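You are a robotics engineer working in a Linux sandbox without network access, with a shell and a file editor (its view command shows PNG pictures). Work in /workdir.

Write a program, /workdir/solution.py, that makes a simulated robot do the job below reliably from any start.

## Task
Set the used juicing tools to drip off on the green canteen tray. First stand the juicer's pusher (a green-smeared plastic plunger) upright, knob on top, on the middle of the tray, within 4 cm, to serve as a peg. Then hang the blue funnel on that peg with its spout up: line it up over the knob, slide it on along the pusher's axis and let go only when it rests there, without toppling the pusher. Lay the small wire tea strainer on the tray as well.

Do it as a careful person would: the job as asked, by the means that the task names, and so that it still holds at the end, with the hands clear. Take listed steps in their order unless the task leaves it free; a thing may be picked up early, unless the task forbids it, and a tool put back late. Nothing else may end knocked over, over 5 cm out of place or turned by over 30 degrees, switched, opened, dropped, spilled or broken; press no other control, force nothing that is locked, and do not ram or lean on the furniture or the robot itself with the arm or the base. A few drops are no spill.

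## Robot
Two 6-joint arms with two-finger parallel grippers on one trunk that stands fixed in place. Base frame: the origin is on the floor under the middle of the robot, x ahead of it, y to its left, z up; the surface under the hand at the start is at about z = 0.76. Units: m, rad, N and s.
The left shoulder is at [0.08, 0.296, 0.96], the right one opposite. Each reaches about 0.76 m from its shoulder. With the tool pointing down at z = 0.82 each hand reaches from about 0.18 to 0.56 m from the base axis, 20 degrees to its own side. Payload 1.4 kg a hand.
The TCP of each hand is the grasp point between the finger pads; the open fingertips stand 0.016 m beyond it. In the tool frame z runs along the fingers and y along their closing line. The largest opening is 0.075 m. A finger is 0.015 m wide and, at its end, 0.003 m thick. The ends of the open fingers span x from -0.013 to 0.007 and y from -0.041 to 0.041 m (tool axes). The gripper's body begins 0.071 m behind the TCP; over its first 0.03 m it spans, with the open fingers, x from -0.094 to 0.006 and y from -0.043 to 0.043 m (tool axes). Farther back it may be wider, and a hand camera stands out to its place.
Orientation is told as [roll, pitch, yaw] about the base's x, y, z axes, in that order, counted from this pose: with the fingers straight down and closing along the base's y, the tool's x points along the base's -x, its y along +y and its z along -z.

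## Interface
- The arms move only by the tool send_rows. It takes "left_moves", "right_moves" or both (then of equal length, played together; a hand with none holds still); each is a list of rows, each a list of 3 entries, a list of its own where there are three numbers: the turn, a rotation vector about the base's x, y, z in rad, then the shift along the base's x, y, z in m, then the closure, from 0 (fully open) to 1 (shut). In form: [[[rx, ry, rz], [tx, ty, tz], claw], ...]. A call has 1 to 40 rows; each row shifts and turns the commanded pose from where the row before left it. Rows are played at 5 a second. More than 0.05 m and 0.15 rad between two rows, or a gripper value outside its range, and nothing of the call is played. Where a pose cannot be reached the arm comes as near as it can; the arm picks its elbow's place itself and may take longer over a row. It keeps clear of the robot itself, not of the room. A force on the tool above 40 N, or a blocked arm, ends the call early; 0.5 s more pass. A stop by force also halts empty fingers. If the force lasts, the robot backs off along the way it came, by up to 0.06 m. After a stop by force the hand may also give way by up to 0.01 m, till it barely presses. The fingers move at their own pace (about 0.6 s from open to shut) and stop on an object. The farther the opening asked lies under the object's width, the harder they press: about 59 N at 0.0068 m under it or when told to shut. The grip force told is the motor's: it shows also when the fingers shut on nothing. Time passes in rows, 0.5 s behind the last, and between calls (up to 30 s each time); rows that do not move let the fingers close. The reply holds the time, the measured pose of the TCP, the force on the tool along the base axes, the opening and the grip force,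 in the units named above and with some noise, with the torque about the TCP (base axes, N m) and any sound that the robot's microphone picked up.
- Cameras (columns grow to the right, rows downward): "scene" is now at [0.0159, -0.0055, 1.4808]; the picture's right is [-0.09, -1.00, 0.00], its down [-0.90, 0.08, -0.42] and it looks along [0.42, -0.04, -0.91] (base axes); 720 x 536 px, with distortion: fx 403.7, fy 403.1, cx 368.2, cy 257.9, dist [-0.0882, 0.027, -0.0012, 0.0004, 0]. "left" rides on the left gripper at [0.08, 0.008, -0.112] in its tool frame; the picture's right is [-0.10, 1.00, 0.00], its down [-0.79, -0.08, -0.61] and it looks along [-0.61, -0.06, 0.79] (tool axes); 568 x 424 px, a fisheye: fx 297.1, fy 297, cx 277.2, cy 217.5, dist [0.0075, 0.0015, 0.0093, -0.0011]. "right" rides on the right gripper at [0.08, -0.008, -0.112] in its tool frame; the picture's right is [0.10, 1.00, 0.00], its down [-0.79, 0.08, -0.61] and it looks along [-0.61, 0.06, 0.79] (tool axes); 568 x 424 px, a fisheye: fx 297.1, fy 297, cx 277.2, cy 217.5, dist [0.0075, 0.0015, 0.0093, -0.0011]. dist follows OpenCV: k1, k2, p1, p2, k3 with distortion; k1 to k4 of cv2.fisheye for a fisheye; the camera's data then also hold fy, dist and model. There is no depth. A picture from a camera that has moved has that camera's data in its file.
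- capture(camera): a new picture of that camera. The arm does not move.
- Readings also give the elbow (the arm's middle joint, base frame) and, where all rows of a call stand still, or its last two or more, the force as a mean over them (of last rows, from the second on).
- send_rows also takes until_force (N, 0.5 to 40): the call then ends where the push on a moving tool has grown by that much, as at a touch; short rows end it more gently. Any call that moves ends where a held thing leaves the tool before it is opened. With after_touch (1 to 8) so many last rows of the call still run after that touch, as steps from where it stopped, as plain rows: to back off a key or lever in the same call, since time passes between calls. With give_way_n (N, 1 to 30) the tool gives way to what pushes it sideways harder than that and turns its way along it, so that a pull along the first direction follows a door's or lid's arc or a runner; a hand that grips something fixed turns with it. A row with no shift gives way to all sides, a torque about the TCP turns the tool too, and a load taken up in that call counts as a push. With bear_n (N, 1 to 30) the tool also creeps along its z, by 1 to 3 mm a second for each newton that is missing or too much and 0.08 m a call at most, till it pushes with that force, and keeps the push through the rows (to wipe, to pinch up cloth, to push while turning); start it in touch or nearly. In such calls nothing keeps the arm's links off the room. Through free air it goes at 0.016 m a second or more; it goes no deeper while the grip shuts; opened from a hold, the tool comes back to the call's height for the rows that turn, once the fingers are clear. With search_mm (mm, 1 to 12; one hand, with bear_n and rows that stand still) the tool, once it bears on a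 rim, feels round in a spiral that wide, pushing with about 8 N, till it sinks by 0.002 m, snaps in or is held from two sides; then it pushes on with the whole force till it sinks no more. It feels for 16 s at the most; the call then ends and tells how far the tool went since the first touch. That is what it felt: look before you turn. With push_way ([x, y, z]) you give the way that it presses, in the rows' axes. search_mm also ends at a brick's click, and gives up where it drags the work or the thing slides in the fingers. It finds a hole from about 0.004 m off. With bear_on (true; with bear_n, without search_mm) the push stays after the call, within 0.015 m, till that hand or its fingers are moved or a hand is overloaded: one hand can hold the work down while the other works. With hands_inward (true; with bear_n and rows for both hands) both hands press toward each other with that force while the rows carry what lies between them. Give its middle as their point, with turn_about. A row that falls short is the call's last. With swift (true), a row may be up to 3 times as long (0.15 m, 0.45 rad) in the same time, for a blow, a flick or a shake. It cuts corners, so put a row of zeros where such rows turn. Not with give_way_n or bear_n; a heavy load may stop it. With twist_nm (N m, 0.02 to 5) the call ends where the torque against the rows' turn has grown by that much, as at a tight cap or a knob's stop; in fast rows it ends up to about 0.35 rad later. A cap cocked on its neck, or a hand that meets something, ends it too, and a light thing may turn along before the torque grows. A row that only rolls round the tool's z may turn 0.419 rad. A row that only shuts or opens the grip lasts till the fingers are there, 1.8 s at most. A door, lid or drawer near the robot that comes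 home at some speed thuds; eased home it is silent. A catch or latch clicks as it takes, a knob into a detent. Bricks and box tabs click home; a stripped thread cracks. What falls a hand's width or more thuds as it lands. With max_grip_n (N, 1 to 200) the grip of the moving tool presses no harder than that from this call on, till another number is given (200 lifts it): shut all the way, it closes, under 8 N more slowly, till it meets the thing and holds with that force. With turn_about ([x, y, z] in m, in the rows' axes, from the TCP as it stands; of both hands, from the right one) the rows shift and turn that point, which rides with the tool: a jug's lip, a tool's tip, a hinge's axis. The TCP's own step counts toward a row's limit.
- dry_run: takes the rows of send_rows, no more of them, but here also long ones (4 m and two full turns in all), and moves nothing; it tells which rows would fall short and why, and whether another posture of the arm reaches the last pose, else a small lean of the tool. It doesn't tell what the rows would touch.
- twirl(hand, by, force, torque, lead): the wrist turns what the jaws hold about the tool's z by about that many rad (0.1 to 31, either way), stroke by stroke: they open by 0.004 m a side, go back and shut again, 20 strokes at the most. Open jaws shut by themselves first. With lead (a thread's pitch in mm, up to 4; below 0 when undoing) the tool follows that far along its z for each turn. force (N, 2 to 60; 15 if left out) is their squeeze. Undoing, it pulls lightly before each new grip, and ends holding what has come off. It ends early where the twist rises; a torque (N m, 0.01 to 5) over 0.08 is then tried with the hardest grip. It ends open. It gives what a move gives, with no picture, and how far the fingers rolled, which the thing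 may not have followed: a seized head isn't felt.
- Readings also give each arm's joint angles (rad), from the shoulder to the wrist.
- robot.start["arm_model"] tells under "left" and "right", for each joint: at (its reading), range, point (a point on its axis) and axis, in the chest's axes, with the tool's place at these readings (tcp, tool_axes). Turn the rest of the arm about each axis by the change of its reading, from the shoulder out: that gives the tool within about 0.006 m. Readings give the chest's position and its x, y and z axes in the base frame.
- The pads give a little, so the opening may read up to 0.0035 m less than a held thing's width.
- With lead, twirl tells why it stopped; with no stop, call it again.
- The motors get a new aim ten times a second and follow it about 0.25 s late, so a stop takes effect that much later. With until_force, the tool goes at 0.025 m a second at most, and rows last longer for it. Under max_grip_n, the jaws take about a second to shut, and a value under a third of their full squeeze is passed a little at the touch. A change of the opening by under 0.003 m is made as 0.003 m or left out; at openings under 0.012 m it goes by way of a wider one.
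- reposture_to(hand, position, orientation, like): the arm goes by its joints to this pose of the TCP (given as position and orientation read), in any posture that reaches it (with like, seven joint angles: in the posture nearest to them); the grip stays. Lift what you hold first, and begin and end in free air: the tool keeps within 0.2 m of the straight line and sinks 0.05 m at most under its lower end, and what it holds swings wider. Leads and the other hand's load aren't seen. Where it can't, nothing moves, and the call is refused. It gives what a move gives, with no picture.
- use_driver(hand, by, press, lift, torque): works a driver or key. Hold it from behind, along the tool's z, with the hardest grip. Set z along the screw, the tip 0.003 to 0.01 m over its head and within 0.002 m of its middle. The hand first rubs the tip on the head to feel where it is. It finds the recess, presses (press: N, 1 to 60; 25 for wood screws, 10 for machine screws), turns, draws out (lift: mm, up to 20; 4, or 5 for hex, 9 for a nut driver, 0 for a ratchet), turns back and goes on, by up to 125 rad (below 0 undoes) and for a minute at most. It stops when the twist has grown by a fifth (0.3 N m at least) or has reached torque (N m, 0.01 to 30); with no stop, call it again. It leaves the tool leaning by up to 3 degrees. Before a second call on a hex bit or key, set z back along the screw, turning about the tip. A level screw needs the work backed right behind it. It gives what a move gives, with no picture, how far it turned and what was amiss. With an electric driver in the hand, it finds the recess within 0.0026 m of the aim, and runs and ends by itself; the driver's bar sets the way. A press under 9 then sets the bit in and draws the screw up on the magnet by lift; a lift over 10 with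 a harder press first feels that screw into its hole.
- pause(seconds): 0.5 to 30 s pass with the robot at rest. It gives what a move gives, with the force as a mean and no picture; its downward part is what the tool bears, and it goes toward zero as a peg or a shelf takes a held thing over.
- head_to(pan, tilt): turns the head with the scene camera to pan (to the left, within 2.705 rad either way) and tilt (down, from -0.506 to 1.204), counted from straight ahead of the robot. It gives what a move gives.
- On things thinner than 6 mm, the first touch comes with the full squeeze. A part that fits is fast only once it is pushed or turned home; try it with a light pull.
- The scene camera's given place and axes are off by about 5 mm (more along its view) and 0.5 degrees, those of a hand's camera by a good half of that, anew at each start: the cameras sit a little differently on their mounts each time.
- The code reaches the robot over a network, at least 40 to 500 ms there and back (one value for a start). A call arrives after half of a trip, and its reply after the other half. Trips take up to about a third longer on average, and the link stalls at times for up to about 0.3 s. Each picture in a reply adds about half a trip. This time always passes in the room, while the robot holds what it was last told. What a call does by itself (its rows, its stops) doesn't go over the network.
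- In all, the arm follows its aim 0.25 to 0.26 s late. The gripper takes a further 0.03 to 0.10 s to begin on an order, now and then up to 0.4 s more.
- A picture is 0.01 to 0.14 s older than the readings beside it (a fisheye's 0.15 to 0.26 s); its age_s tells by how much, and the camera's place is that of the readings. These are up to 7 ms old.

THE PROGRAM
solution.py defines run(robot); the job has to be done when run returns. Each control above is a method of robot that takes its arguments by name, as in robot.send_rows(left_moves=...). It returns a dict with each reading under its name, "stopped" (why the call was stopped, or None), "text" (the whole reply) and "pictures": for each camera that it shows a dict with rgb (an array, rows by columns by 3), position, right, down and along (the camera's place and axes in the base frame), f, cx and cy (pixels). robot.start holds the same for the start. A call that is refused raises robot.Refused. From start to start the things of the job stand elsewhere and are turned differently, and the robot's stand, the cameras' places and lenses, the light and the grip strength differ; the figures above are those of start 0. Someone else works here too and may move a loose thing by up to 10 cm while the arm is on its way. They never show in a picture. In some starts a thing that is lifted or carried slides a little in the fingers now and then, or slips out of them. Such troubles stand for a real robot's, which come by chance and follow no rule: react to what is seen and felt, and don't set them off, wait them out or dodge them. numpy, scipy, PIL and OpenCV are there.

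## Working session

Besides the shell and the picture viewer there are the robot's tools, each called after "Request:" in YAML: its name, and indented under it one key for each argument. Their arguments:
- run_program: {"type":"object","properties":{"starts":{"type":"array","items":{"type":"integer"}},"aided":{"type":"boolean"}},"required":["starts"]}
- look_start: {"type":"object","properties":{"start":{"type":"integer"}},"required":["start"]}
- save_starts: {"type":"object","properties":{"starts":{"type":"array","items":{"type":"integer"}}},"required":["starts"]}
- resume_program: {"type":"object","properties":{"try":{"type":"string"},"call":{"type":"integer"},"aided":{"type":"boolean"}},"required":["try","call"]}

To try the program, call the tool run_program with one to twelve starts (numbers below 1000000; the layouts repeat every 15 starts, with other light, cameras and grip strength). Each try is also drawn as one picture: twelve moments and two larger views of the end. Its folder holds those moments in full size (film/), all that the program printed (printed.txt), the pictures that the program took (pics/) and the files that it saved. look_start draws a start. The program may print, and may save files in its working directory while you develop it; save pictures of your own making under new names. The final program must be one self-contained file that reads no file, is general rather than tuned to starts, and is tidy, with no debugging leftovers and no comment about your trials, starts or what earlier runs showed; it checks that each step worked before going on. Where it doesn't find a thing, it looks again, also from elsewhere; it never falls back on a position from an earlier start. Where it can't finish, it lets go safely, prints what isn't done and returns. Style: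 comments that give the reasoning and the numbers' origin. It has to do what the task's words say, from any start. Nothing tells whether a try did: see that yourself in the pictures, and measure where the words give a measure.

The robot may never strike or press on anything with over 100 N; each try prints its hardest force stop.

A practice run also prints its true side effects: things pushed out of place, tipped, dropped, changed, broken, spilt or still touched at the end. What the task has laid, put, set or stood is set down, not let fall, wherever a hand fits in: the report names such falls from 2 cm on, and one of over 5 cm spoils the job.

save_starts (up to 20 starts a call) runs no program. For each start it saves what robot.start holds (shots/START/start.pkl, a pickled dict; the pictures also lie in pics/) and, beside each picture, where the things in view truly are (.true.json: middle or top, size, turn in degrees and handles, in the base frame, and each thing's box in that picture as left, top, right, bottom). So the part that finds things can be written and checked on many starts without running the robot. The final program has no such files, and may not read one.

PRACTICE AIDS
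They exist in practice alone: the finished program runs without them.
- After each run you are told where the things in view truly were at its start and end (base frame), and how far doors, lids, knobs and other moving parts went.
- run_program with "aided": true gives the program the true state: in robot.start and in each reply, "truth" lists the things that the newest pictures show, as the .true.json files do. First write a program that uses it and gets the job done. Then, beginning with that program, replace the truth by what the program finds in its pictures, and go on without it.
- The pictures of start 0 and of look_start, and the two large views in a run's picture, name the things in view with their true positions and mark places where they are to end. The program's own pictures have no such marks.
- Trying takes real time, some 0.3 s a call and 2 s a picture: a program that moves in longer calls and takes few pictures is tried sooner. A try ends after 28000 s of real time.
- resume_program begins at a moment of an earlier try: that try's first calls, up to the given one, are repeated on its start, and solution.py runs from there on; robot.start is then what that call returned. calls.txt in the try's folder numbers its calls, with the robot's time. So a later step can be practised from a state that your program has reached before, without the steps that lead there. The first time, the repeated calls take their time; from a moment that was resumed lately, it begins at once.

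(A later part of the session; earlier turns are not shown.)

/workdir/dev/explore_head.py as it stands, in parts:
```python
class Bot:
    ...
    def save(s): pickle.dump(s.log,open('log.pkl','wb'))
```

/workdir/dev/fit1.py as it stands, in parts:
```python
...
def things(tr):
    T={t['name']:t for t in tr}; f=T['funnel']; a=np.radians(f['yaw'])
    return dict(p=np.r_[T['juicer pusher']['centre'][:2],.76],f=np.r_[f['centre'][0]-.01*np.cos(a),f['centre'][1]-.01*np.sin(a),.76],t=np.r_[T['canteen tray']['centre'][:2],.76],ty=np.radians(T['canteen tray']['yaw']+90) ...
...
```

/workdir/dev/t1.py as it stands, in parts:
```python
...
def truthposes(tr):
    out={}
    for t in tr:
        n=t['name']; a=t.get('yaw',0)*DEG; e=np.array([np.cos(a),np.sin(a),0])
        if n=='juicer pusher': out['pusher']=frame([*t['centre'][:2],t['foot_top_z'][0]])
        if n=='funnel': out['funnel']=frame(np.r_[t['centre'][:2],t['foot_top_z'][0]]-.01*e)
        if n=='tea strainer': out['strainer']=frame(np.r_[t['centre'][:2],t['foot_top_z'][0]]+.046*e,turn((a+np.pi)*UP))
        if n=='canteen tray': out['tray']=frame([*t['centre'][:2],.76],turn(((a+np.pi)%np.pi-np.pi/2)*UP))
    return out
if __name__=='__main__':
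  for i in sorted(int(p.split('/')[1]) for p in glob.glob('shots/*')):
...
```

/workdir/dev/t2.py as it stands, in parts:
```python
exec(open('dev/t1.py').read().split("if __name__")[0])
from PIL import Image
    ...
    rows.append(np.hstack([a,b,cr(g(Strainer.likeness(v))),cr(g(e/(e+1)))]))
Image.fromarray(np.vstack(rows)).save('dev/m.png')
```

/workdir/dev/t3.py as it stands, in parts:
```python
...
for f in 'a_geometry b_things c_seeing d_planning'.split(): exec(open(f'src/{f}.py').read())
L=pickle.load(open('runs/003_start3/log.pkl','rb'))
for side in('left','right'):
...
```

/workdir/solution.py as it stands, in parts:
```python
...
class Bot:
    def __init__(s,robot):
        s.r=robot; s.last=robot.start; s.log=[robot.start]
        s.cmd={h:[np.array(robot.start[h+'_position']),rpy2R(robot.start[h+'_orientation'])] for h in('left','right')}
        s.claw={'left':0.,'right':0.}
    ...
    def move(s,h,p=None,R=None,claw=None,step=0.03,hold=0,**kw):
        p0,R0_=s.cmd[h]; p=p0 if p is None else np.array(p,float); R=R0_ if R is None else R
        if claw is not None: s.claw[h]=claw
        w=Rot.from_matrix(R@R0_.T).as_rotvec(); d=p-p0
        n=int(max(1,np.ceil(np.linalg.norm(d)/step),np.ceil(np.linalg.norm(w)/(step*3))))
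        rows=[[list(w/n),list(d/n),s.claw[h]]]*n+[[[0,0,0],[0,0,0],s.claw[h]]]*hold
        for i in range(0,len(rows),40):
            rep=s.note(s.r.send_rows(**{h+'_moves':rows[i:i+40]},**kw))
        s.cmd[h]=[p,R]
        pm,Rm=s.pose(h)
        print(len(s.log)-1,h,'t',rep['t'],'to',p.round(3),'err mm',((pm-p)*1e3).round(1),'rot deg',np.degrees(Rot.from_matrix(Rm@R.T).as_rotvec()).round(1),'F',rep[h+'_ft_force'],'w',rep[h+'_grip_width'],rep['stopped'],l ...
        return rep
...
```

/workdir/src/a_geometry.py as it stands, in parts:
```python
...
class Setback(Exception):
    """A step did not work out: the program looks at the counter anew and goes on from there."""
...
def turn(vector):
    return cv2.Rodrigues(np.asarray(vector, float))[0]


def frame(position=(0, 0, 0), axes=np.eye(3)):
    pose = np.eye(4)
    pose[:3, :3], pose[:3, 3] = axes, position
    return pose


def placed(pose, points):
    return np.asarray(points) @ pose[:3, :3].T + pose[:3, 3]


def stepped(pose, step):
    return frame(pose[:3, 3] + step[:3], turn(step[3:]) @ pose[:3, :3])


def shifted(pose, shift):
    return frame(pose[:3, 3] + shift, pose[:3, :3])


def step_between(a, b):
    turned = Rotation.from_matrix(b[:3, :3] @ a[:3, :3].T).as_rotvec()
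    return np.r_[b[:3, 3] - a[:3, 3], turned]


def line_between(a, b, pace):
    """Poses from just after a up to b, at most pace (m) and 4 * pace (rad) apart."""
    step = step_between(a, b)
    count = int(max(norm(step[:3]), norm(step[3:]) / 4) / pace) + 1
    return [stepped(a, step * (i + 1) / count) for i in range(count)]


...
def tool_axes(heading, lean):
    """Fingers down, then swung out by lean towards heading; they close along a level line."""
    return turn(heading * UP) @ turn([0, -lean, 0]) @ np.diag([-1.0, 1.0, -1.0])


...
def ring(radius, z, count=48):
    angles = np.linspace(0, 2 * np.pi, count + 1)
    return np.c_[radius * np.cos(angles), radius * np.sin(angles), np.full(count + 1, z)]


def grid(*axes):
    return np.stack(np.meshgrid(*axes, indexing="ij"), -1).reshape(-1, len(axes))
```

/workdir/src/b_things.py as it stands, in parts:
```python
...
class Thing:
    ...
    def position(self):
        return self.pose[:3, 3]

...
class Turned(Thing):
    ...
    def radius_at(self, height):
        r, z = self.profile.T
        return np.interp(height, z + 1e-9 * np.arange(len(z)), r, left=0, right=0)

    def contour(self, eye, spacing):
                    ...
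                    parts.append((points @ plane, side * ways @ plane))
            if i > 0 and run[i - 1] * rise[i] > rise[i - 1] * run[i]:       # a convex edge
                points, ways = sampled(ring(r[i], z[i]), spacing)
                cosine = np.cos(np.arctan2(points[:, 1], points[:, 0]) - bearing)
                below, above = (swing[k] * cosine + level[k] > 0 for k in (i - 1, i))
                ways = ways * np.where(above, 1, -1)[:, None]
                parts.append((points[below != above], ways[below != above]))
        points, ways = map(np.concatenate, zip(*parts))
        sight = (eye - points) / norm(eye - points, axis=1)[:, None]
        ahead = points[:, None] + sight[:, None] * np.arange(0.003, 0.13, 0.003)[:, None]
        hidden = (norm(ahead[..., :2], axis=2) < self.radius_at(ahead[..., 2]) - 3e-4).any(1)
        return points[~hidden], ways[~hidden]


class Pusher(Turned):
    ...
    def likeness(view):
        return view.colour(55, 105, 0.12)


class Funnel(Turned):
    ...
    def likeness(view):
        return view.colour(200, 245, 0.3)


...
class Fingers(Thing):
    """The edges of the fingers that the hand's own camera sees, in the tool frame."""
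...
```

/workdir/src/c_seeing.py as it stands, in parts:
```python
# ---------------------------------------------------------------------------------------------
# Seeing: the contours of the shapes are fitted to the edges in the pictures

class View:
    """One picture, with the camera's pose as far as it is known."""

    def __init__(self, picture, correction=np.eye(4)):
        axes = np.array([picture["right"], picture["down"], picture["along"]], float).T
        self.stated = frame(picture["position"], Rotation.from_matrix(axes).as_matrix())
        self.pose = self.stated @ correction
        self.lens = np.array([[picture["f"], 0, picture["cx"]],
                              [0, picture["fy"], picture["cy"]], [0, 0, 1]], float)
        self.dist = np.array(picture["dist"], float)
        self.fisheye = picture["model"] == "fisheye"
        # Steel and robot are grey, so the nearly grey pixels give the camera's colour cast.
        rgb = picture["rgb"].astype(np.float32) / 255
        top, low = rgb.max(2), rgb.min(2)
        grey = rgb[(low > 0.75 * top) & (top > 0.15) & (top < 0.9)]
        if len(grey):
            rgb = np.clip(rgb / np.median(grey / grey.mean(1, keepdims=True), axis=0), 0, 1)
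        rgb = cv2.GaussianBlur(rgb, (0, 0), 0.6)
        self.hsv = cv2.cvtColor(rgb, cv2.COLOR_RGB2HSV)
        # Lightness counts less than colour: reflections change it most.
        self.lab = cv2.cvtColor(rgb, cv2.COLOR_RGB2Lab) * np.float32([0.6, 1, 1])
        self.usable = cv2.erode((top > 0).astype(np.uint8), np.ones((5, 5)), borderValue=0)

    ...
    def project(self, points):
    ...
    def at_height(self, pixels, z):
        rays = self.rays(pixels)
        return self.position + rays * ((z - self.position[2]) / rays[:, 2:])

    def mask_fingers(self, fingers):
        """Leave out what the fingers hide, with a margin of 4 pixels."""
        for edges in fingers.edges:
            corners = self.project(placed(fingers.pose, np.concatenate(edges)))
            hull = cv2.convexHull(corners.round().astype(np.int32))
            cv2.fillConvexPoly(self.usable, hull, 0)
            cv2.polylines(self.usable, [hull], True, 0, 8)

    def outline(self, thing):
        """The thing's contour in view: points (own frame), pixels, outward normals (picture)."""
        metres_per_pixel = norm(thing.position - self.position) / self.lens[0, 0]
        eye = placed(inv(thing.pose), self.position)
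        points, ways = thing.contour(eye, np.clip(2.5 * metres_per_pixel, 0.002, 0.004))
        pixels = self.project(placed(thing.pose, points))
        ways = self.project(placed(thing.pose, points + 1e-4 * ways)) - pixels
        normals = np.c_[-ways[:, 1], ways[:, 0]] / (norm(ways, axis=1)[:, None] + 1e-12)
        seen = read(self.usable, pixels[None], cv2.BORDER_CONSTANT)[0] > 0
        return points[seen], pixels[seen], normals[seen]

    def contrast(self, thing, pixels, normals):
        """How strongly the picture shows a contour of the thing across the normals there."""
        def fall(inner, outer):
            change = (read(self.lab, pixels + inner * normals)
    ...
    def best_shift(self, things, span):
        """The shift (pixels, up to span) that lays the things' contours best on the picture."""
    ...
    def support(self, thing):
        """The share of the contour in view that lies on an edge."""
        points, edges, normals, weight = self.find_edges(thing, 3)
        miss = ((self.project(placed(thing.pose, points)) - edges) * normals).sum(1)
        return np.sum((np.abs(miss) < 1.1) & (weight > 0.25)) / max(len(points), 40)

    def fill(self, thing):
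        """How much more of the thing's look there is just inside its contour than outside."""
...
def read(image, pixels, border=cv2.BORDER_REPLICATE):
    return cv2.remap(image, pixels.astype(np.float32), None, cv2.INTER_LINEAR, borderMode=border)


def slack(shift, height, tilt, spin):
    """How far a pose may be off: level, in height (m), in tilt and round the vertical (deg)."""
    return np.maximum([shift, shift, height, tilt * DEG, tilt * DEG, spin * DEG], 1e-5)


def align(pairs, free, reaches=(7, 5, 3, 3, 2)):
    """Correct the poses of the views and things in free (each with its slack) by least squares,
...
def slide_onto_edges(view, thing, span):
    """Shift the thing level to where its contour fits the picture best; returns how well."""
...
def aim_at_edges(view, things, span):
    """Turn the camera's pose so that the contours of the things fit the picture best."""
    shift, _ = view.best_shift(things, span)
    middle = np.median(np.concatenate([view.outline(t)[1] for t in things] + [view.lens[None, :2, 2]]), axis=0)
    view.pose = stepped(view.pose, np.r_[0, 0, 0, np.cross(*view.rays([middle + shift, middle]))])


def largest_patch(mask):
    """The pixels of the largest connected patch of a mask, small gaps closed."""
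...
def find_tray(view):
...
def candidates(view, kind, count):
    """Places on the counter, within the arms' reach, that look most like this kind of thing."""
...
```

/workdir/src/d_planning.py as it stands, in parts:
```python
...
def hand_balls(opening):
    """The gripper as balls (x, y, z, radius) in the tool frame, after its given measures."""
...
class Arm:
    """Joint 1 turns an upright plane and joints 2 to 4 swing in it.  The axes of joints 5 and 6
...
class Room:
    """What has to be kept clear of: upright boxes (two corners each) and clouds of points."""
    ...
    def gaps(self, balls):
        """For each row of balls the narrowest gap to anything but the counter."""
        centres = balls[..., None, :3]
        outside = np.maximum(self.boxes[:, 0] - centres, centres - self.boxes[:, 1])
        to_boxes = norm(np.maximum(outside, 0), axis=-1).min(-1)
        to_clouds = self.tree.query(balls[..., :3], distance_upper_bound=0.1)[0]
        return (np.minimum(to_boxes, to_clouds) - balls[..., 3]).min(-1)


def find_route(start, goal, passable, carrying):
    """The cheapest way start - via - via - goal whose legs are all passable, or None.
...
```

```bash
cd /workdir && python3 - <<'E'
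import re
p='src/c_seeing.py'; s=open(p).read()
s=s.replace('''    def __init__(self, picture, correction=np.eye(4)):
        axes = np.array([picture["right"], picture["down"], picture["along"]], float).T
        self.stated = frame(picture["position"], Rotation.from_matrix(axes).as_matrix())
        self.pose = self.stated @ correction
''','''    def __init__(self, picture):
        axes = np.array([picture["right"], picture["down"], picture["along"]], float).T
        self.pose = self.stated = frame(picture["position"], Rotation.from_matrix(axes).as_matrix())
        self.solids = []    # things that may hide others
''')
s=s.replace('''    def outline(self, thing):''','''    def mask_balls(self, balls):
        """Leave out what these balls hide."""
        for ball in balls:
            way = ball[:3] - self.position
            if way @ self.pose[:3, 2] > 1.5 * ball[3]:
                across = np.linalg.svd(way[None])[2][1:]
                rim = self.project(ball[:3] + ring(ball[3], 0, 12)[:, :2] @ across)
                cv2.fillConvexPoly(self.usable, rim.round().astype(np.int32), 0)

    def outline(self, thing):''')
s=s.replace('''        seen = read(self.usable, pixels[None], cv2.BORDER_CONSTANT)[0] > 0
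''','''        seen = read(self.usable, pixels[None], cv2.BORDER_CONSTANT)[0] > 0
        for solid in self.solids:
            if solid is not thing:
                back = inv(solid.pose)
                seen &= ~solid.hides(placed(back @ thing.pose, points), placed(back, self.position))
''')
open(p,'w').write(s)
p='src/b_things.py'; s=open(p).read()
s=s.replace('''        sight = (eye - points) / norm(eye - points, axis=1)[:, None]
        ahead = points[:, None] + sight[:, None] * np.arange(0.003, 0.13, 0.003)[:, None]
        hidden = (norm(ahead[..., :2], axis=2) < self.radius_at(ahead[..., 2]) - 3e-4).any(1)
        return points[~hidden], ways[~hidden]
''','''        hidden = self.hides(points, eye)
        return points[~hidden], ways[~hidden]

    def hides(self, points, eye):
        """For each point, whether the solid lies between it and the eye (own frame)."""
        sight = (eye - points) / norm(eye - points, axis=1)[:, None]
        nearest = np.maximum(((self.middle - points) * sight).sum(1) - 0.09, 0.003)
        ahead = points[:, None] + sight[:, None] * (nearest[:, None] + np.arange(60) * 0.003)[..., None]
        return (norm(ahead[..., :2], axis=2) < self.radius_at(ahead[..., 2]) - 3e-4).any(1)
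''')
open(p,'w').write(s)
p='src/d_planning.py'; s=open(p).read()
s=s.replace('''        """For each row of balls the narrowest gap to anything but the counter."""''','''        """For each ball the gap to the nearest thing but the counter."""''')
s=s.replace('''        return (np.minimum(to_boxes, to_clouds) - balls[..., 3]).min(-1)''','''        return np.minimum(to_boxes, to_clouds) - balls[..., 3]''')
open(p,'w').write(s)
E
cat > src/e_hand.py <<'E'
# ---------------------------------------------------------------------------------------------
# The hands

class Hand:
    """One arm with its gripper and camera.

    The true pose is some millimetres and degrees off the reading.  That error is measured with
    the hand's camera and holds for poses nearby.  The reading in turn trails the aim, so the aim
    is corrected till the reading is right.
    """

    def __init__(self, robot, side):
        self.robot, self.side, self.arm = robot, side, Arm(robot.start, side)
        self.note(robot.start)
        self.aim, self.claw = self.reading, 0.0
        self.error = np.eye(4)
        self.mount = self.stated_mount = inv(self.reading) @ View(
            robot.start["pictures"][side]).stated
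        self.load = None    # what it holds
        self.grip = None    # the tool's pose in the frame of what it holds

    @property
    def pose(self):
        return self.reading @ self.error

    def note(self, reply):
        axes = Rotation.from_euler("xyz", reply[self.side + "_orientation"]).as_matrix()
        self.reading = frame(reply[self.side + "_position"], axes @ tool_axes(0, 0))
        self.opening = reply[self.side + "_grip_width"]

    def send(self, steps, **options):
        """Play the steps, then two rows at rest, so that a picture taken next is not stale."""
        steps = [*steps, np.zeros(6), np.zeros(6)]
        for first in range(0, len(steps), 40):
            rows = [[step[3:].tolist(), step[:3].tolist(), self.claw]
                    for step in steps[first:first + 40]]
            reply = self.robot.send_rows(**{self.side + "_moves": rows}, **options)
            self.note(reply)
            for step in steps[first:first + 40]:
                self.aim = stepped(self.aim, step)
            if self.load:
                self.load.pose = self.pose @ inv(self.grip)
            if reply["stopped"]:
                self.aim = self.reading
                raise Setback(f"the {self.side} arm was stopped: {reply['stopped']}")

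    def go(self, route, pace=0.025):
        """Through the poses of the route, at pace metres a row."""
        aims = [self.aim]
        for pose in route:
            aims += line_between(aims[-1], pose @ inv(self.error), pace)
        self.send([step_between(a, b) for a, b in zip(aims, aims[1:])])

    def nudge(self, step, pace=0.01):
        """Move the aim by a step: the lead that it has on the tool stays."""
        count = len(line_between(self.aim, stepped(self.aim, step), pace))
        self.send([step / count] * count)

    def settle(self, pose, within=0.001):
        """Close in on the pose.  Friction holds the joints back, so it takes a few steps."""
        for _ in range(6):
            miss = step_between(self.pose, pose)
            if max(norm(miss[:3]), 0.1 * norm(miss[3:])) < within:
                return
            self.nudge(miss)

    def set_opening(self, opening, **options):
        self.claw = float(np.clip(1 - opening / FULL_OPENING, 0, 1))
        self.send([np.zeros(6)], **options)

    def balls(self, poses, opening, carried=np.zeros((0, 4))):
        """Arm, gripper and the balls carried (tool frame) at the poses, and the reach to spare."""
        poses = np.asarray(poses)
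        links, spare = self.arm.links(poses @ inv(self.error))
        own = np.r_[hand_balls(opening), carried]
        centres = own[:, :3] @ np.swapaxes(poses[:, :3, :3], 1, 2) + poses[:, None, :3, 3]
        own = np.dstack([centres, np.broadcast_to(own[:, 3], centres.shape[:2])])
        return np.concatenate([links, own], 1), spare

    def body(self):
        return self.balls([self.pose], self.opening)[0][0]

    def view(self):
        view = View(self.robot.capture(camera=self.side)["pictures"][self.side])
        self.reading = view.stated @ inv(self.stated_mount)
        view.pose = self.pose @ self.mount
        return view

    def mask_gripper(self, view):
        view.mask_fingers(Fingers(self.pose, self.opening))
        body = placed(self.pose, grid([-0.09, 0.008], [-0.055, 0, 0.055], [-0.06, -0.1]))
        cv2.fillConvexPoly(view.usable, cv2.convexHull(view.project(body).astype(np.int32)), 0)

    def calibrate(self, view):
        """The camera sits some 2 mm off its stated place; the fingers in its picture tell how."""
        view.pose = self.pose @ self.stated_mount
        fingers = Fingers(self.pose, self.opening)
        align([(view, fingers)], {view: slack(0.002, 0.002, 0.3, 0.3)}, (12, 8, 5, 3, 2))
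        self.mount = inv(self.pose) @ view.pose

    def adopt(self, view):
        """Take over what a fit has found out about the camera's pose and that of the load."""
        self.error = inv(self.reading) @ view.pose @ inv(self.mount)
        if self.load:
            self.grip = inv(self.load.pose) @ self.pose


E
cat > dev/build.py <<'E'
import sys,glob
parts=sorted(glob.glob('src/[a-z]_*.py'))
s=''.join(open(p).read() for p in parts)
if len(sys.argv)>1:
    for f in sys.argv[1:]: s+='\n\n'+open(f).read()
open('solution.py','w').write(s); print(len(s.splitlines()),'lines')
E
cat > dev/logfoot.py <<'E'
# ---- practice logging
import pickle as _pk, traceback as _tb
_LOG=[]; _EV=[]
def _pack(rep):
    r=dict(rep)
    if r.get('pictures'):
        r['pictures']={k:dict(v,rgb=cv2.imencode('.png',v['rgb'],[cv2.IMWRITE_PNG_COMPRESSION,1])[1]) for k,v in r['pictures'].items()}
    return r
class _Spy:
    def __init__(s,robot):
        s._r=robot; s.start=robot.start; s.Refused=robot.Refused; _LOG.append(('start',{},_pack(robot.start)))
    def __getattr__(s,n):
        f=getattr(s._r,n)
        def g(**kw):
            rep=f(**kw); _LOG.append((n,kw,_pack(rep))); return rep
        return g
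_print=print
def print(*a):
    _print(f'[{len(_LOG)-1}]',*a)
def dbg(*a):
    _EV.append((len(_LOG)-1,' '.join(str(x) for x in a)))
_FITS=[]
_vinit=View.__init__
def _vi(self,picture):
    _vinit(self,picture); self.call=len(_LOG)-1
View.__init__=_vi
def record(tag,views,things,hands=()):
    _FITS.append(dict(tag=tag,call=len(_LOG)-1,things={t.name:t.pose.copy() for t in things},
        hands={h.side:(h.pose,h.reading,h.aim) for h in hands},
        views=[dict(call=v.call,pose=v.pose.copy(),out={t.name:v.outline(t)[1].astype(np.float32) for t in things},
                    sup={t.name:round(v.support(t),2) for t in things}) for v in views]))
_run=run
def run(robot):
    try: _run(_Spy(robot))
    except Exception: _print(_tb.format_exc()[-1500:])
    finally:
        _pk.dump(dict(log=_LOG,ev=_EV,fits=_FITS),open('log.pkl','wb'))
E
```

```text
(no output)
```

```bash
cd /workdir && cat > src/f_job.py <<'E'
# ---------------------------------------------------------------------------------------------
# The job

def hand_slack():
    return slack(0.01, 0.01, 3, 3)


class Job:
    def __init__(self, robot):
        self.robot = robot
        self.hands = [Hand(robot, side) for side in ("left", "right")]
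        self.head_error = np.eye(4)
        self.boxes = None
        self.things = {}

    # -- looking

    def head_view(self):
        view = View(self.robot.capture(camera="scene")["pictures"]["scene"])
        view.pose = view.stated @ self.head_error
        return view

    def prepare(self, view, owner=None):
        for hand in self.hands:
            if hand is owner:
                hand.mask_gripper(view)
            else:
                view.mask_balls(hand.body()[3::1] * [1, 1, 1, 1.15])
        view.solids = [thing for thing in self.things.values() if isinstance(thing, Turned)]
        return view

    def parked(self, hand):
        side = np.sign(hand.arm.base[1])
        if side > 0:
            return frame([0.25, 0.35, 1.07], tool_axes(-25 * DEG, 18 * DEG))
        return frame([0.24, -0.24, 1.07], tool_axes(25 * DEG, 28 * DEG))

    def clear_view(self):
        for hand in self.hands:
            ups = [frame([*hand.pose[:2, 3], max(hand.pose[2, 3], 1.05)], tool_axes(0, lean))
                   for lean in np.arange(10, 70, 5) * DEG]
            spare = hand.balls(ups, FULL_OPENING)[1]
            hand.go([ups[np.argmax(np.minimum(spare, 0.01))], self.parked(hand)])

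    def find(self, view, kind):
        best, merit = None, 0
        for point in candidates(view, kind, 6):
            spins = np.arange(0, 360, 8) * DEG if kind is Strainer else [0]
            guesses = [kind(frame(point - kind.middle, turn(spin * UP))) for spin in spins]
            thing = guesses[np.argmax([slide_onto_edges(view, guess, 9 if kind is Strainer else 15)
                                       for guess in guesses])]
            align([(view, thing)], {thing: slack(0.02, 0, 0, 8 * (kind is Strainer))}, (4, 3, 2))
            score = view.best_shift([thing], 0)[1] + (0 if kind is Strainer else view.fill(thing))
            dbg(kind.name, thing.position.round(3), round(score, 2), round(view.support(thing), 2))
            if score > merit:
                best, merit = thing, score
        return best

    def survey(self):
        head = self.prepare(self.head_view())
        tray = find_tray(head)
        if self.boxes is None:
            x, y = tray.position[:2]
            lid = head.at_height(largest_patch(Pusher.likeness(head)), 0.91)
            near, right = lid[:, :2].min(0)
            self.boxes = [[(x + 0.195, -1, 0), (2, y + 0.2, 1.0)],
                          [(x - 0.14, -1, 0), (2, y - 0.24, 1.18)],
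                          [(near - 0.02, right - 0.012, 0), (near + 0.3, right + 0.2, 1.0)]]
            dbg('lid', near - x, right - y)
        self.things = {Tray: tray, Pusher: self.find(head, Pusher), Funnel: self.find(head, Funnel)}
        views = []
        for hand in self.hands:
            view = hand.view()
            if hand.mount is hand.stated_mount:
                hand.calibrate(view)
            views.append(self.prepare(view, hand))
            aim_at_edges(view, self.things.values(), 36)
        free = {thing: slack(0.03, 0, 0, 5 * (thing is tray)) for thing in self.things.values()}
        free |= {view: hand_slack() for view in views} | {head: slack(0.005, 0.008, 0.5, 0.5)}
        align([(view, thing) for view in (head, *views) for thing in self.things.values()], free,
              (14, 10, 7, 5, 3, 3, 2))
        self.head_error = inv(head.stated) @ head.pose
        for hand, view in zip(self.hands, views):
            hand.adopt(view)
        self.things[Strainer] = self.find(views[0], Strainer)
        record('survey', [head, *views], self.things.values(), self.hands)

    def look(self, hand, thing, witnesses=False):
        """Measure the hand against the thing and whatever else is known."""
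        own = self.prepare(hand.view(), hand)
        others = [other for other in self.things.values() if other is not thing]
        free = {own: slack(0.005, 0.005, 1.5, 1.5)}
        free |= {other: slack(0.002, 0, 0, 0) for other in others}
        spin = isinstance(thing, Strainer)
        if hand.load:
            free[thing] = slack(0.01, 0.01, 5, 5 * spin)
        else:
            free[thing] = slack(0.01, 0, 0, 5 * spin)
            aim_at_edges(own, [thing], 18)
        views = [own]
        if witnesses:
            other = next(other for other in self.hands if other is not hand)
            views += [self.prepare(self.head_view()), self.prepare(other.view(), other)]
            free |= {view: slack(0.001, 0.001, 0.1, 0.1) for view in views[1:]}
        align([(view, seen) for view in views for seen in self.things.values()], free,
              (12, 8, 5, 3, 3, 2))
        hand.adopt(own)
        record('look ' + thing.name, views, self.things.values(), self.hands)
        return own.support(thing)

    # -- planning

    def room(self, hand, *without):
        other = next(other for other in self.hands if other is not hand).body()
        boxes = np.stack([other[:, :3] - other[:, 3:], other[:, :3] + other[:, 3:]], 1)
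        return Room([*self.boxes, *boxes], [t for t in self.things.values() if t not in without])

    def merit(self, hand, poses, opening, room):
        """The least of the gaps and of the reach to spare, for each pose."""
        balls, spare = hand.balls(poses, opening)
        over_counter = (balls[..., 2] - balls[..., 3]).min(1) - COUNTER_Z
        return np.min([room.gaps(balls).min(1), spare, 5 * over_counter], axis=0)

    def travel(self, hand, goal):
        load = hand.load
        room = self.room(hand, load)
        carried = np.zeros((0, 4))
        if load:
            points = placed(inv(hand.grip), load.skin[::3])
            carried = np.c_[points, np.zeros(len(points))]

        def gaps(poses):
            balls, spare = hand.balls(poses, hand.opening, carried)
            return np.c_[np.minimum(room.gaps(balls), balls[..., 2] - balls[..., 3] - COUNTER_Z),
                         spare + 0.015]

        start = hand.pose
        needed = np.minimum(gaps([start, goal]).min(0) - 0.003, 0.025)
        route = find_route(start, goal,
                           lambda a, b: (gaps(line_between(a, b, 0.012)) >= needed).all(), bool(load))
        if route is None:
            raise Setback("no way")
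        dbg('route', [p[:3, 3].round(3).tolist() for p in route], needed.min().round(3))
        hand.go(route)

    def choose(self, thing, grips, places, rise, opening):
        plans = []
        for hand in self.hands:
            room = self.room(hand, thing)
            taking = np.min([self.merit(hand, [shifted(thing.pose @ grip @ frame([0, 0, -back]), 0)
                                               for grip in grips], opening, room)
                             for back in (0, 0.06)], axis=0)
            for grip, take in zip(grips, taking):
                if take > 0:
                    putting = np.min([self.merit(hand, [shifted(place @ grip, up * UP) for place in places],
                                                 opening, room) for up in (0, rise)], axis=0)
                    k = np.argmax(np.minimum(putting, 0.03) + 0.05 * putting)
                    plans.append((min(take, putting[k], 0.025) + 0.05 * take + 0.003 * -grip[2, 2], take, putting[k], hand, grip, places[k]))
        if not plans:
            raise Setback(f"no way to reach the {thing.name}")
        _, take, put, hand, grip, place = max(plans, key=lambda plan: plan[0])
        dbg('plan', hand.side, round(take, 3), round(put, 3), 'lean', round(np.arccos(-grip[2, 2]) / DEG),
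            'head', round(np.arctan2(*-(thing.pose @ grip)[:2, 1] * [1, -1]) / DEG), round(np.arctan2(*-(place @ grip)[:2, 1] * [1, -1]) / DEG))
        return hand, grip, place

    # -- doing

    def pick(self, hand, thing, grip, opening):
        self.travel(hand, thing.pose @ grip @ frame([0, 0, -0.06]))
        for back in (0.03, 0, None):
            support = self.look(hand, thing)
            dbg('support', support)
            if support < 0.45:
                hand.nudge(np.r_[-0.06 * hand.pose[:3, 2], 0, 0, 0])
                raise Setback(f"the {thing.name} is not where it was")
            hand.settle(thing.pose @ grip @ frame([0, 0, -(back or 0)]), 0.004 if back else 0.0015)
            if back:
                hand.set_opening(opening)
        hand.set_opening(0)
        dbg('width', hand.opening)
        hand.load, hand.grip = thing, inv(thing.pose) @ hand.pose
        hand.nudge(np.r_[0.04 * UP, 0, 0, 0])
        dbg('support', self.look(hand, thing), 'width', hand.opening, 'grip', step_between(grip, hand.grip).round(3))

    def lower(self, hand, count):
        for _ in range(count):
            before = hand.reading
            hand.nudge(np.r_[-0.002 * UP, 0, 0, 0])
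            dbg('lower', (1000 * step_between(before, hand.reading)).round(1), 'lag', (1000 * step_between(hand.reading, hand.aim))[:3].round(1),
                'z', hand.load.position[2].round(4), _LOG[-1][2][hand.side + '_ft_force'])

    def release(self, hand, opening):
        hand.set_opening(opening)
        hand.load = None
        hand.nudge(np.r_[-0.06 * hand.pose[:3, 2], 0, 0, 0])
        hand.set_opening(FULL_OPENING)
        self.travel(hand, self.parked(hand))

    def upright_grips(self, thing, height, short):
        return [frame(height * UP - short * np.r_[np.cos(h), np.sin(h), 0], tool_axes(h, lean))
                for h in np.arange(-60, 61, 10) * DEG for lean in np.arange(35, 76, 5) * DEG]

    def bring(self, hand, thing, target, heights, witnesses):
        self.travel(hand, shifted(target(), heights[0] * UP) @ hand.grip)
        for height in heights:
            dbg('support', self.look(hand, thing, witnesses), 'width', hand.opening)
            hand.settle(shifted(target(), height * UP) @ hand.grip)

    def stand_pusher(self):
        pusher, tray = self.things[Pusher], self.things[Tray]
        spins = [turn(spin * UP) for spin in np.arange(-90, 91, 10) * DEG]
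        places = [frame([*tray.position[:2], FLOOR_Z], spin) for spin in spins]
        hand, grip, place = self.choose(pusher, self.upright_grips(pusher, 0.144, 0.001), places, 0.03, 0.06)
        self.pick(hand, pusher, grip, 0.06)
        self.bring(hand, pusher, lambda: frame([*tray.position[:2], FLOOR_Z], place[:3, :3]), (0.03, 0.012), True)
        self.lower(hand, 12)
        self.look(hand, pusher, True)
        hand.nudge(np.r_[0.004 * UP, 0, 0, 0])
        self.release(hand, 0.06)
        pusher.pose = frame([*pusher.position[:2], FLOOR_Z])

    def hang_funnel(self):
        pusher, funnel = self.things[Pusher], self.things[Funnel]
        spins = [turn(spin * UP) for spin in np.arange(-90, 91, 10) * DEG]
        places = [frame(pusher.position + 0.086 * UP, spin) for spin in spins]
        hand, grip, place = self.choose(funnel, self.upright_grips(funnel, 0.095, 0.001), places, 0.08, 0.045)
        self.pick(hand, funnel, grip, 0.045)
        self.bring(hand, funnel, lambda: frame(pusher.position + 0.086 * UP, place[:3, :3]), (0.08, 0.05, 0.026), True)
        self.lower(hand, 19)
        self.look(hand, funnel, True)
        hand.nudge(np.r_[0.004 * UP, 0, 0, 0])
        self.release(hand, 0.045)


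def run(robot):
    job = Job(robot)
    job.clear_view()
    for attempt in range(3):
        job.survey()
        try:
            job.stand_pusher()
            break
        except Setback as setback:
            print(setback)
            job.hands[0].set_opening(FULL_OPENING)
            job.travel(job.hands[0], job.parked(job.hands[0]))
    job.hang_funnel()
    job.head_view()
E
python3 dev/build.py dev/logfoot.py
cat > dev/show.py <<'E'
"""show.py RUN [ev] [fits i j ...]: events, errors against the truth, overlays"""
import pickle,sys,glob
exec(open('dev/t1.py').read().split("if __name__")[0])
from PIL import Image
np.set_printoptions(suppress=True,linewidth=200)
def load(run):
    if not run.startswith('runs'): run=sorted(glob.glob(f'runs/*{run}'))[-1]
    return pickle.load(open(run+'/log.pkl','rb'))
def pic(D,call,name=None):
    P=D['log'][call][2]['pictures']; k=name or list(P)[0]; return k,dict(P[k],rgb=cv2.imdecode(P[k]['rgb'],1))
def overlay(D,v,sc=1):
    k,p=pic(D,v['call']); im=cv2.resize(p['rgb'],None,fx=sc,fy=sc,interpolation=cv2.INTER_CUBIC)
    for n,px in v['out'].items():
        for q in (px+.5)*sc:
            if 0<=q[0]<im.shape[1] and 0<=q[1]<im.shape[0]: im[int(q[1]),int(q[0])]=(255,0,0)
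    if k!='scene': im=im[::-1,::-1].copy()
    else: im=im[int(40*sc):int(464*sc),int(60*sc):int(628*sc)].copy()
    cv2.putText(im,f"{v['call']} {k} "+' '.join(f'{n[0]}{s}' for n,s in v['sup'].items()),(40,15),0,.5,(255,255,0))
    return im
def sheet(ims,cols=3,out='dev/m.png'):
    ims=ims+[ims[0]*0]*(-len(ims)%cols)
    Image.fromarray(np.vstack([np.hstack(ims[i:i+cols]) for i in range(0,len(ims),cols)])).save(out)
def tr(D,call):
    return {t['name'].split()[-1]:t for t in D['log'][call][2].get('truth',[]) if t['name'] in('juicer pusher','funnel','tea strainer','canteen tray')}
if __name__=='__main__':
    D=load(sys.argv[1]); a=sys.argv[2:]
    if not a or a[0]=='ev':
        lo,hi=(int(a[1]),int(a[2])) if len(a)>2 else (0,9999)
        rows=[(c,1,t) for c,t in D['ev']]
        for i,f in enumerate(D['fits']):
            T=truthposes(D['log'][f['call']][2].get('truth',[]))
            rows.append((f['call'],0,f"FIT{i} {f['tag']} "+' '.join(f"{n[0]}{(1e3*(p[:3,3]-T[n][:3,3])).round(0).astype(int).tolist()}" for n,p in f['things'].items() if n in T)+' sup '+' | '.join(' '.join(f'{n[0]}{s}' for n,s in v['sup'].items() if s) for v in f['views'])))
        for c,_,t in sorted(rows,key=lambda r:r[:2]):
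            if lo<=c<=hi:
                if t.startswith('lower'): t+=' '+' '.join(f"{n[0]}{x['centre']}{x['tilt']}" for n,x in tr(D,c).items() if n in('pusher','funnel') and x['centre'][1]<.05)
                print(c,t)
    else:
        sheet([overlay(D,v) for i in a[1:] for v in D['fits'][int(i)]['views']])
E
```

```text
997 lines
```

Request:
run_program:
  starts: [3]
  aided: true

```text
start 3: the program ran to its end; ended at 193 s after 114 calls; force stops 0; side effects: none; picture: runs/004_start3/film.png
truly, at the start (base frame, m): juicer pusher middle [0.704, 0.177, 0.833], turned -106.0 degrees; serving tray top [0.49, -0.14, 0.764], turned -90.0 degrees; funnel middle [0.484, 0.17, 0.822], turned 175.0 degrees; tea strainer middle [0.33, 0.194, 0.784], turned -94.0 degrees; pulp lump middle [0.458, 0.351, 0.795], turned 160.0 degrees; pulp lump middle [0.455, 0.371, 0.792], turned 99.0 degrees; pulp lump middle [0.459, 0.35, 0.779], turned -39.0 degrees; pulp box middle [0.456, 0.367, 0.805], turned -90.0 degrees; pulp lump middle [0.488, 0.349, 0.789], turned -108.0 degrees; pulp lump middle [0.487, 0.379, 0.797], turned -149.0 degrees; sealer drawer middle [0.416, -0.512, 0.822], slid to 0.0 (shut 0.0, open 0.125); canteen tray middle [0.49, -0.14, 0.771], turned -90.0 degrees; sealer plate middle [0.441, -0.512, 0.944], slid to -0.0 (shut 0.0, open 0.026); pulp lump middle [0.487, 0.383, 0.782], turned 10.0 degrees; cup sealer middle [0.452, -0.507, 0.97], turned -90.0 degrees; right juicer latch middle [0.539, 0.283, 0.89], turned to 0.0 degrees (shut 0.0, open 28.0)
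truly, at the end (base frame, m): juicer pusher middle [0.497, -0.14, 0.837], turned -140.0 degrees; serving tray top [0.49, -0.14, 0.764], turned -90.0 degrees; funnel middle [0.488, -0.135, 0.914], turned 145.0 degrees; tea strainer middle [0.33, 0.194, 0.784], turned -94.0 degrees; juicer lid middle [0.562, 0.367, 0.947], turned -90.0 degrees; pulp lump middle [0.458, 0.351, 0.795], turned 160.0 degrees; right juicer latch middle [0.539, 0.283, 0.89], turned to 0.0 degrees (shut 0.0, open 28.0); pulp lump middle [0.455, 0.371, 0.792], turned 99.0 degrees; pulp box middle [0.456, 0.367, 0.805], turned -90.0 degrees; left juicer latch middle [0.539, 0.451, 0.89], turned to 0.0 degrees (shut 0.0, open 28.0); film roll middle [0.456, -0.512, 1.152], turned to -0.0 degrees (shut 0.0, open 360.0); pulp lump middle [0.458, 0.379, 0.78], turned -89.0 degrees; sealer plate middle [0.441, -0.512, 0.944], slid to -0.0 (shut 0.0, open 0.026); cup sealer middle [0.452, -0.507, 0.97], turned -90.0 degrees; pulp lump middle [0.487, 0.383, 0.782], turned 10.0 degrees; yellow power lead middle [0.495, 0.63, 1.003]
truly, parts that move: sealer drawer slides from 0 (shut) to 125 (open) mm: 0 at the start, 0 to 0 on the way, 0 at the end; sealer plate slides from 0 (shut) to 26 (open) mm: -0 at the start, -0 to -0 on the way, -0 at the end; right juicer latch turns from 0 (shut) to 28 (open) degrees: 0 at the start, 0 to 0 on the way, 0 at the end; film roll turns from 0 (shut) to 360 (open) degrees: -0 at the start, -0 to -0 on the way, -0 at the end; left juicer latch turns from 0 (shut) to 28 (open) degrees: 0 at the start, 0 to 0 on the way, 0 at the end; sealer power switch turns from -10 (shut) to 10 (open) degrees: -10 at the start, -10 to -10 on the way, -10 at the end; tool drawer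 slides from 0 (shut) to 340 (open) mm: 0 at the start, 0 to 0 on the way, 0 at the end
```

```bash
cd /workdir && wc -l src/*.py; python3 dev/show.py start3; cat runs/004_start3/printed.txt
```

```text
   85 src/a_geometry.py
  164 src/b_things.py
  244 src/c_seeing.py
  110 src/d_planning.py
  107 src/e_hand.py
  248 src/f_job.py
  958 total
3 lid -0.05577436788116752 0.43849380546003924
3 pusher [0.515 0.1   0.76 ] 0.43 0.39
3 pusher [0.702 0.182 0.76 ] 1.45 0.96
3 pusher [0.702 0.182 0.76 ] 1.45 0.96
3 pusher [0.586 0.608 0.76 ] 0.28 0.45
3 pusher [0.656 0.339 0.76 ] 0.42 0.43
3 pusher [0.472 0.333 0.76 ] 0.21 0.54
3 funnel [0.488 0.172 0.76 ] 1.6 0.97
3 funnel [ 0.725 -0.318  0.76 ] 0.48 0.43
3 funnel [ 0.58  -0.425  0.76 ] 0.56 0.24
5 FIT0 survey p[-7, 8, 0] f[-8, 6, 0] s[-8, 4, 0] sup t1.0 p0.95 f0.95 s0.66 | t1.0 p0.92 f0.91 s0.85 | t0.99 p0.93 f0.84 s0.59
5 strainer [ 0.847 -0.169  0.76 ] 0.1 0.44
5 strainer [0.319 0.152 0.76 ] 0.38 0.85
5 strainer [0.883 0.218 0.76 ] 0.12 0.28
5 strainer [ 0.314 -0.246  0.76 ] 0.12 0.39
5 strainer [ 0.328 -0.446  0.76 ] 0.1 0.43
5 strainer [0.757 0.527 0.76 ] 0.14 0.52
5 plan left 0.033 0.064 lean 55 head -10 -40
5 route [[0.244, 0.354, 1.074], [0.538, 0.193, 1.058], [0.648, 0.193, 0.938]] 0.016
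7 FIT1 look pusher p[-8, 7, 0] f[-8, 6, 0] s[-8, 4, 0] sup t0.57 p0.98
7 support 0.9794871794871794
10 FIT2 look pusher p[-9, 7, 0] f[-8, 6, 0] s[-8, 4, 0] sup t0.35 p0.95
10 support 0.95
14 FIT3 look pusher p[-9, 6, 0] f[-8, 6, 0] s[-8, 4, 0] sup t0.2 p0.91
14 support 0.9120370370370371
15 width 0.0312
17 FIT4 look pusher p[-13, 8, 3] f[-8, 6, 0] s[-8, 4, 0] sup t0.25 p0.84
17 support 0.841025641025641 width 0.0312 grip [ 0.     0.    -0.002  0.001  0.001  0.004]
17 route [[0.639, 0.136, 0.95], [0.483, -0.134, 0.936], [0.483, -0.134, 0.936]] 0.014
21 FIT5 look pusher t[-7, 6, 0] p[-5, 1, 0] f[-6, 7, 0] s[-8, 5, 0] sup t0.98 p0.87 | t1.0 p0.92 f0.18 s0.7 | t0.99 p0.84 f0.83 s0.56
21 support 0.8719211822660099 width 0.0308
30 FIT6 look pusher t[-7, 6, 0] p[-3, 5, -2] f[-5, 8, 0] s[-7, 5, 0] sup t1.0 p0.87 | t0.99 p0.89 f0.15 s0.72 | t0.99 p0.94 f0.9 s0.47
30 support 0.8669950738916257 width 0.0308
37 lower [ 0.   0.  -0.2  0.   0.   0. ] lag [ 3.7 -3.5  4.4] z 0.7735 [-1.7, 1.7, -0.4] p[0.486, -0.14, 0.85]1
38 lower [ 0.   0.  -0.1  0.   0.   0. ] lag [ 3.7 -3.5  2.5] z 0.7734 [-0.6, 0.8, -0.1] p[0.486, -0.14, 0.85]1
39 lower [ 0.5 -0.5  0.4 -2.5 -1.8 -0.8] lag [ 3.2 -3.   0.1] z 0.7738 [-0.6, 0.0, 1.4] p[0.487, -0.141, 0.85]0
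40 lower [-0.3 -0.2 -2.9  1.4  1.5  3. ] lag [ 3.5 -2.8  1. ] z 0.7709 [-1.3, 2.7, -0.2] p[0.487, -0.14, 0.847]0
41 lower [ 0.5 -0.1  0.5 -2.7 -2.9  1. ] lag [ 3.  -2.7 -1.5] z 0.7714 [0.3, 0.0, 0.6] p[0.488, -0.141, 0.848]0
42 lower [ 0.2  0.4 -2.1  1.4  1.5  0. ] lag [ 2.8 -3.1 -1.4] z 0.7693 [0.5, 0.3, 0.6] p[0.487, -0.141, 0.846]0
43 lower [-0.3 -0.1 -2.3  0.   0.   0. ] lag [ 3.1 -3.  -1.1] z 0.767 [-1.0, 1.7, 0.2] p[0.487, -0.14, 0.843]0
44 lower [ 0.  -0.2 -0.7 -1.4 -1.5 -0. ] lag [ 3.1 -2.8 -2.4] z 0.7663 [-0.3, 0.0, 0.5] p[0.487, -0.141, 0.843]0
45 lower [ 0.3 -0.1 -1.9  0.   0.   0. ] lag [ 2.8 -2.7 -2.5] z 0.7644 [0.6, 0.5, 1.3] p[0.487, -0.141, 0.841]0
46 lower [-0.9  0.2 -2.7  1.4  1.5  0. ] lag [ 3.7 -2.9 -1.8] z 0.7617 [0.1, 0.9, 1.3] p[0.487, -0.14, 0.838]0
47 lower [ 0.7 -0.6 -1.2 -4.1 -4.4 -1. ] lag [ 3.  -2.3 -2.6] z 0.7605 [0.1, 0.1, 1.1] p[0.488, -0.141, 0.837]0
48 lower [ 1.  -0.9  0.2 -2.9 -1.4  0.4] lag [ 2.  -1.4 -4.8] z 0.7606 [-1.6, 0.0, 2.3] p[0.489, -0.142, 0.837]0
51 FIT7 look pusher t[-6, 7, 0] p[-2, 5, -3] f[-5, 7, 0] s[-7, 5, 0] sup t1.0 p0.88 | t0.99 p0.89 f0.02 s0.76 | t0.99 p0.92 f0.82 s0.47
55 route [[0.25, 0.35, 1.07]] 0.015
56 plan right 0.052 0.024 lean 55 head 60 30
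56 route [[0.463, 0.133, 0.889]] 0.025
58 FIT8 look funnel t[-5, 7, 0] p[-2, 5, 0] f[-8, 10, 0] s[-7, 5, 0] sup t1.0 f0.88 s0.89
58 support 0.883177570093458
62 FIT9 look funnel p[-2, 5, 0] f[-9, 9, 0] s[-7, 5, 0] sup t0.57 f0.9 s0.81
62 support 0.8972972972972973
64 FIT10 look funnel p[-2, 5, 0] f[-9, 10, 0] s[-7, 5, 0] sup t0.42 f0.87 s0.85
64 support 0.8736263736263736
66 width 0.0164
68 FIT11 look funnel p[-2, 5, 0] f[-10, 6, 4] s[-7, 6, 0] sup t0.42 f0.9 s0.95
68 support 0.896551724137931 width 0.0164 grip [-0.    -0.001 -0.001  0.017 -0.01  -0.   ]
68 route [[0.432, 0.124, 0.9], [0.436, -0.088, 1.024], [0.486, -0.138, 1.024]] 0.009
72 FIT12 look funnel t[-8, 5, 0] p[-7, 4, 0] f[-5, 5, 3] s[-7, 5, 0] sup t0.18 f0.81 | t0.99 p0.8 f0.95 s0.67 | t0.8 p1.0 f0.5 s0.89
72 support 0.8055555555555556 width 0.0164
79 FIT13 look funnel t[-9, 4, 0] p[-10, 4, 0] f[-9, 4, 1] s[-9, 4, 0] sup t0.2 f0.81 s0.12 | t0.98 p0.81 f0.96 s0.67 | t0.8 p1.0 f0.52 s0.91
79 support 0.8125 width 0.0164
84 FIT14 look funnel t[-10, 4, 0] p[-10, 4, 0] f[-9, 4, 1] s[-9, 4, 0] sup t0.95 f0.81 | t0.96 p0.73 f0.95 s0.7 | t0.79 p0.89 f0.6 s0.89
84 support 0.8125 width 0.0164
87 lower [ 0.  -0.3 -1.7  1.1 -1.6  2. ] lag [ 2.4  1.1 -4.7] z 0.8736 [-0.5, 1.0, 1.9] p[0.489, -0.142, 0.837]0 f[0.48, -0.137, 0.936]1
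88 lower [ 1.3  0.3 -2.1 -0.9 -0.6 -3.7] lag [ 1.1  0.8 -4.6] z 0.8715 [-0.1, -0.2, 0.5] p[0.489, -0.142, 0.837]0 f[0.481, -0.137, 0.934]1
89 lower [-1.4  0.3 -2.8 -0.2  2.3  1.7] lag [ 2.5  0.5 -3.8] z 0.8687 [0.0, 0.1, 1.3] p[0.489, -0.142, 0.837]0 f[0.48, -0.137, 0.931]1
90 lower [ 0.8  0.1 -0.9  0.2 -2.3  0.3] lag [ 1.7  0.4 -4.9] z 0.8678 [-0.1, -0.5, 2.0] p[0.489, -0.142, 0.837]0 f[0.481, -0.137, 0.93]1
91 lower [-0.1 -0.2 -2.1  0.   0.   0. ] lag [ 1.8  0.6 -4.8] z 0.8657 [0.7, 0.3, 0.4] p[0.489, -0.142, 0.837]0 f[0.481, -0.137, 0.928]1
92 lower [-0.2 -0.2 -2.1  0.   0.   0. ] lag [ 2.   0.8 -4.7] z 0.8636 [0.7, -0.2, 0.5] p[0.489, -0.142, 0.837]0 f[0.48, -0.137, 0.926]1
93 lower [-0.1  0.  -2.1  0.   0.   0. ] lag [ 2.1  0.8 -4.6] z 0.8615 [-0.7, 0.0, 1.7] p[0.489, -0.142, 0.837]0 f[0.48, -0.137, 0.924]1
94 lower [ 0.3 -0.3 -1.7  1.1 -1.6 -0. ] lag [ 1.8  1.1 -4.9] z 0.8598 [-0.7, -0.4, 1.4] p[0.489, -0.142, 0.837]0 f[0.48, -0.137, 0.922]1
95 lower [ 0.3  0.2 -2.3 -3.1  1.5 -1.5] lag [ 1.5  0.9 -4.6] z 0.8575 [-0.5, 0.3, 1.2] p[0.489, -0.142, 0.837]0 f[0.481, -0.138, 0.92]1
96 lower [-0.1  0.1 -1.2  0.   0.   0. ] lag [ 1.6  0.8 -5.4] z 0.8563 [-0.4, 0.1, 2.3] p[0.489, -0.142, 0.837]0 f[0.481, -0.138, 0.919]1
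97 lower [ 0.2 -0.1 -2.7 -1.7  2.5  1. ] lag [ 1.4  0.9 -4.7] z 0.8536 [0.5, -0.1, 1.8] p[0.489, -0.142, 0.837]0 f[0.481, -0.138, 0.916]1
98 lower [ 0.2  0.3 -1.8  0.8 -3.1 -1.7] lag [ 1.2  0.6 -4.9] z 0.8518 [0.3, -0.6, 2.5] p[0.489, -0.143, 0.837]0 f[0.481, -0.137, 0.914]1
99 lower [ 0.5  0.3 -0.3  2.1 -5.9  0.5] lag [ 0.7  0.3 -6.6] z 0.8514 [0.1, -0.7, 2.4] p[0.49, -0.143, 0.837]1 f[0.482, -0.137, 0.914]1
100 lower [ 1.2  0.4  0.3  2.8 -7.8  0.6] lag [-0.5 -0.1 -8.9] z 0.8516 [0.1, -0.5, 3.5] p[0.491, -0.142, 0.837]1 f[0.484, -0.137, 0.914]2
101 lower [ 0.5  0.1  0.   1.6 -5.   0.5] lag [ -1.   -0.2 -10.9] z 0.8516 [-0.2, -1.2, 3.5] p[0.492, -0.142, 0.838]2 f[0.485, -0.136, 0.914]2
102 lower [ 0.8  0.3  0.   0.9 -3.1  0.3] lag [ -1.8  -0.5 -12.9] z 0.8516 [-1.1, -0.3, 3.5] p[0.493, -0.142, 0.837]1 f[0.485, -0.136, 0.914]2
103 lower [ 0.7  0.7 -0.1  2.8 -6.6  0.5] lag [ -2.5  -1.2 -14.8] z 0.8514 [-0.3, -0.7, 4.4] p[0.494, -0.141, 0.837]1 f[0.487, -0.136, 0.914]3
104 lower [ 0.9  0.3 -0.2  2.1 -8.3 -1.1] lag [ -3.4  -1.5 -16.6] z 0.8512 [-0.3, -0.8, 4.3] p[0.496, -0.141, 0.837]1 f[0.488, -0.135, 0.914]3
105 lower [ 1.   0.2 -0.1  0.7 -4.5 -0.4] lag [ -4.4  -1.7 -18.5] z 0.8511 [-1.3, -0.1, 4.6] p[0.498, -0.14, 0.837]0 f[0.489, -0.135, 0.914]3
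108 FIT15 look funnel t[-11, 5, 0] p[-20, 0, 0] f[-6, 6, 4] s[-10, 4, 0] sup t0.94 p0.17 f0.8 | t0.98 p0.16 f0.95 s0.69 | t0.79 p0.38 f0.6 s0.9
112 route [[0.24, -0.24, 1.07]] 0.025
```

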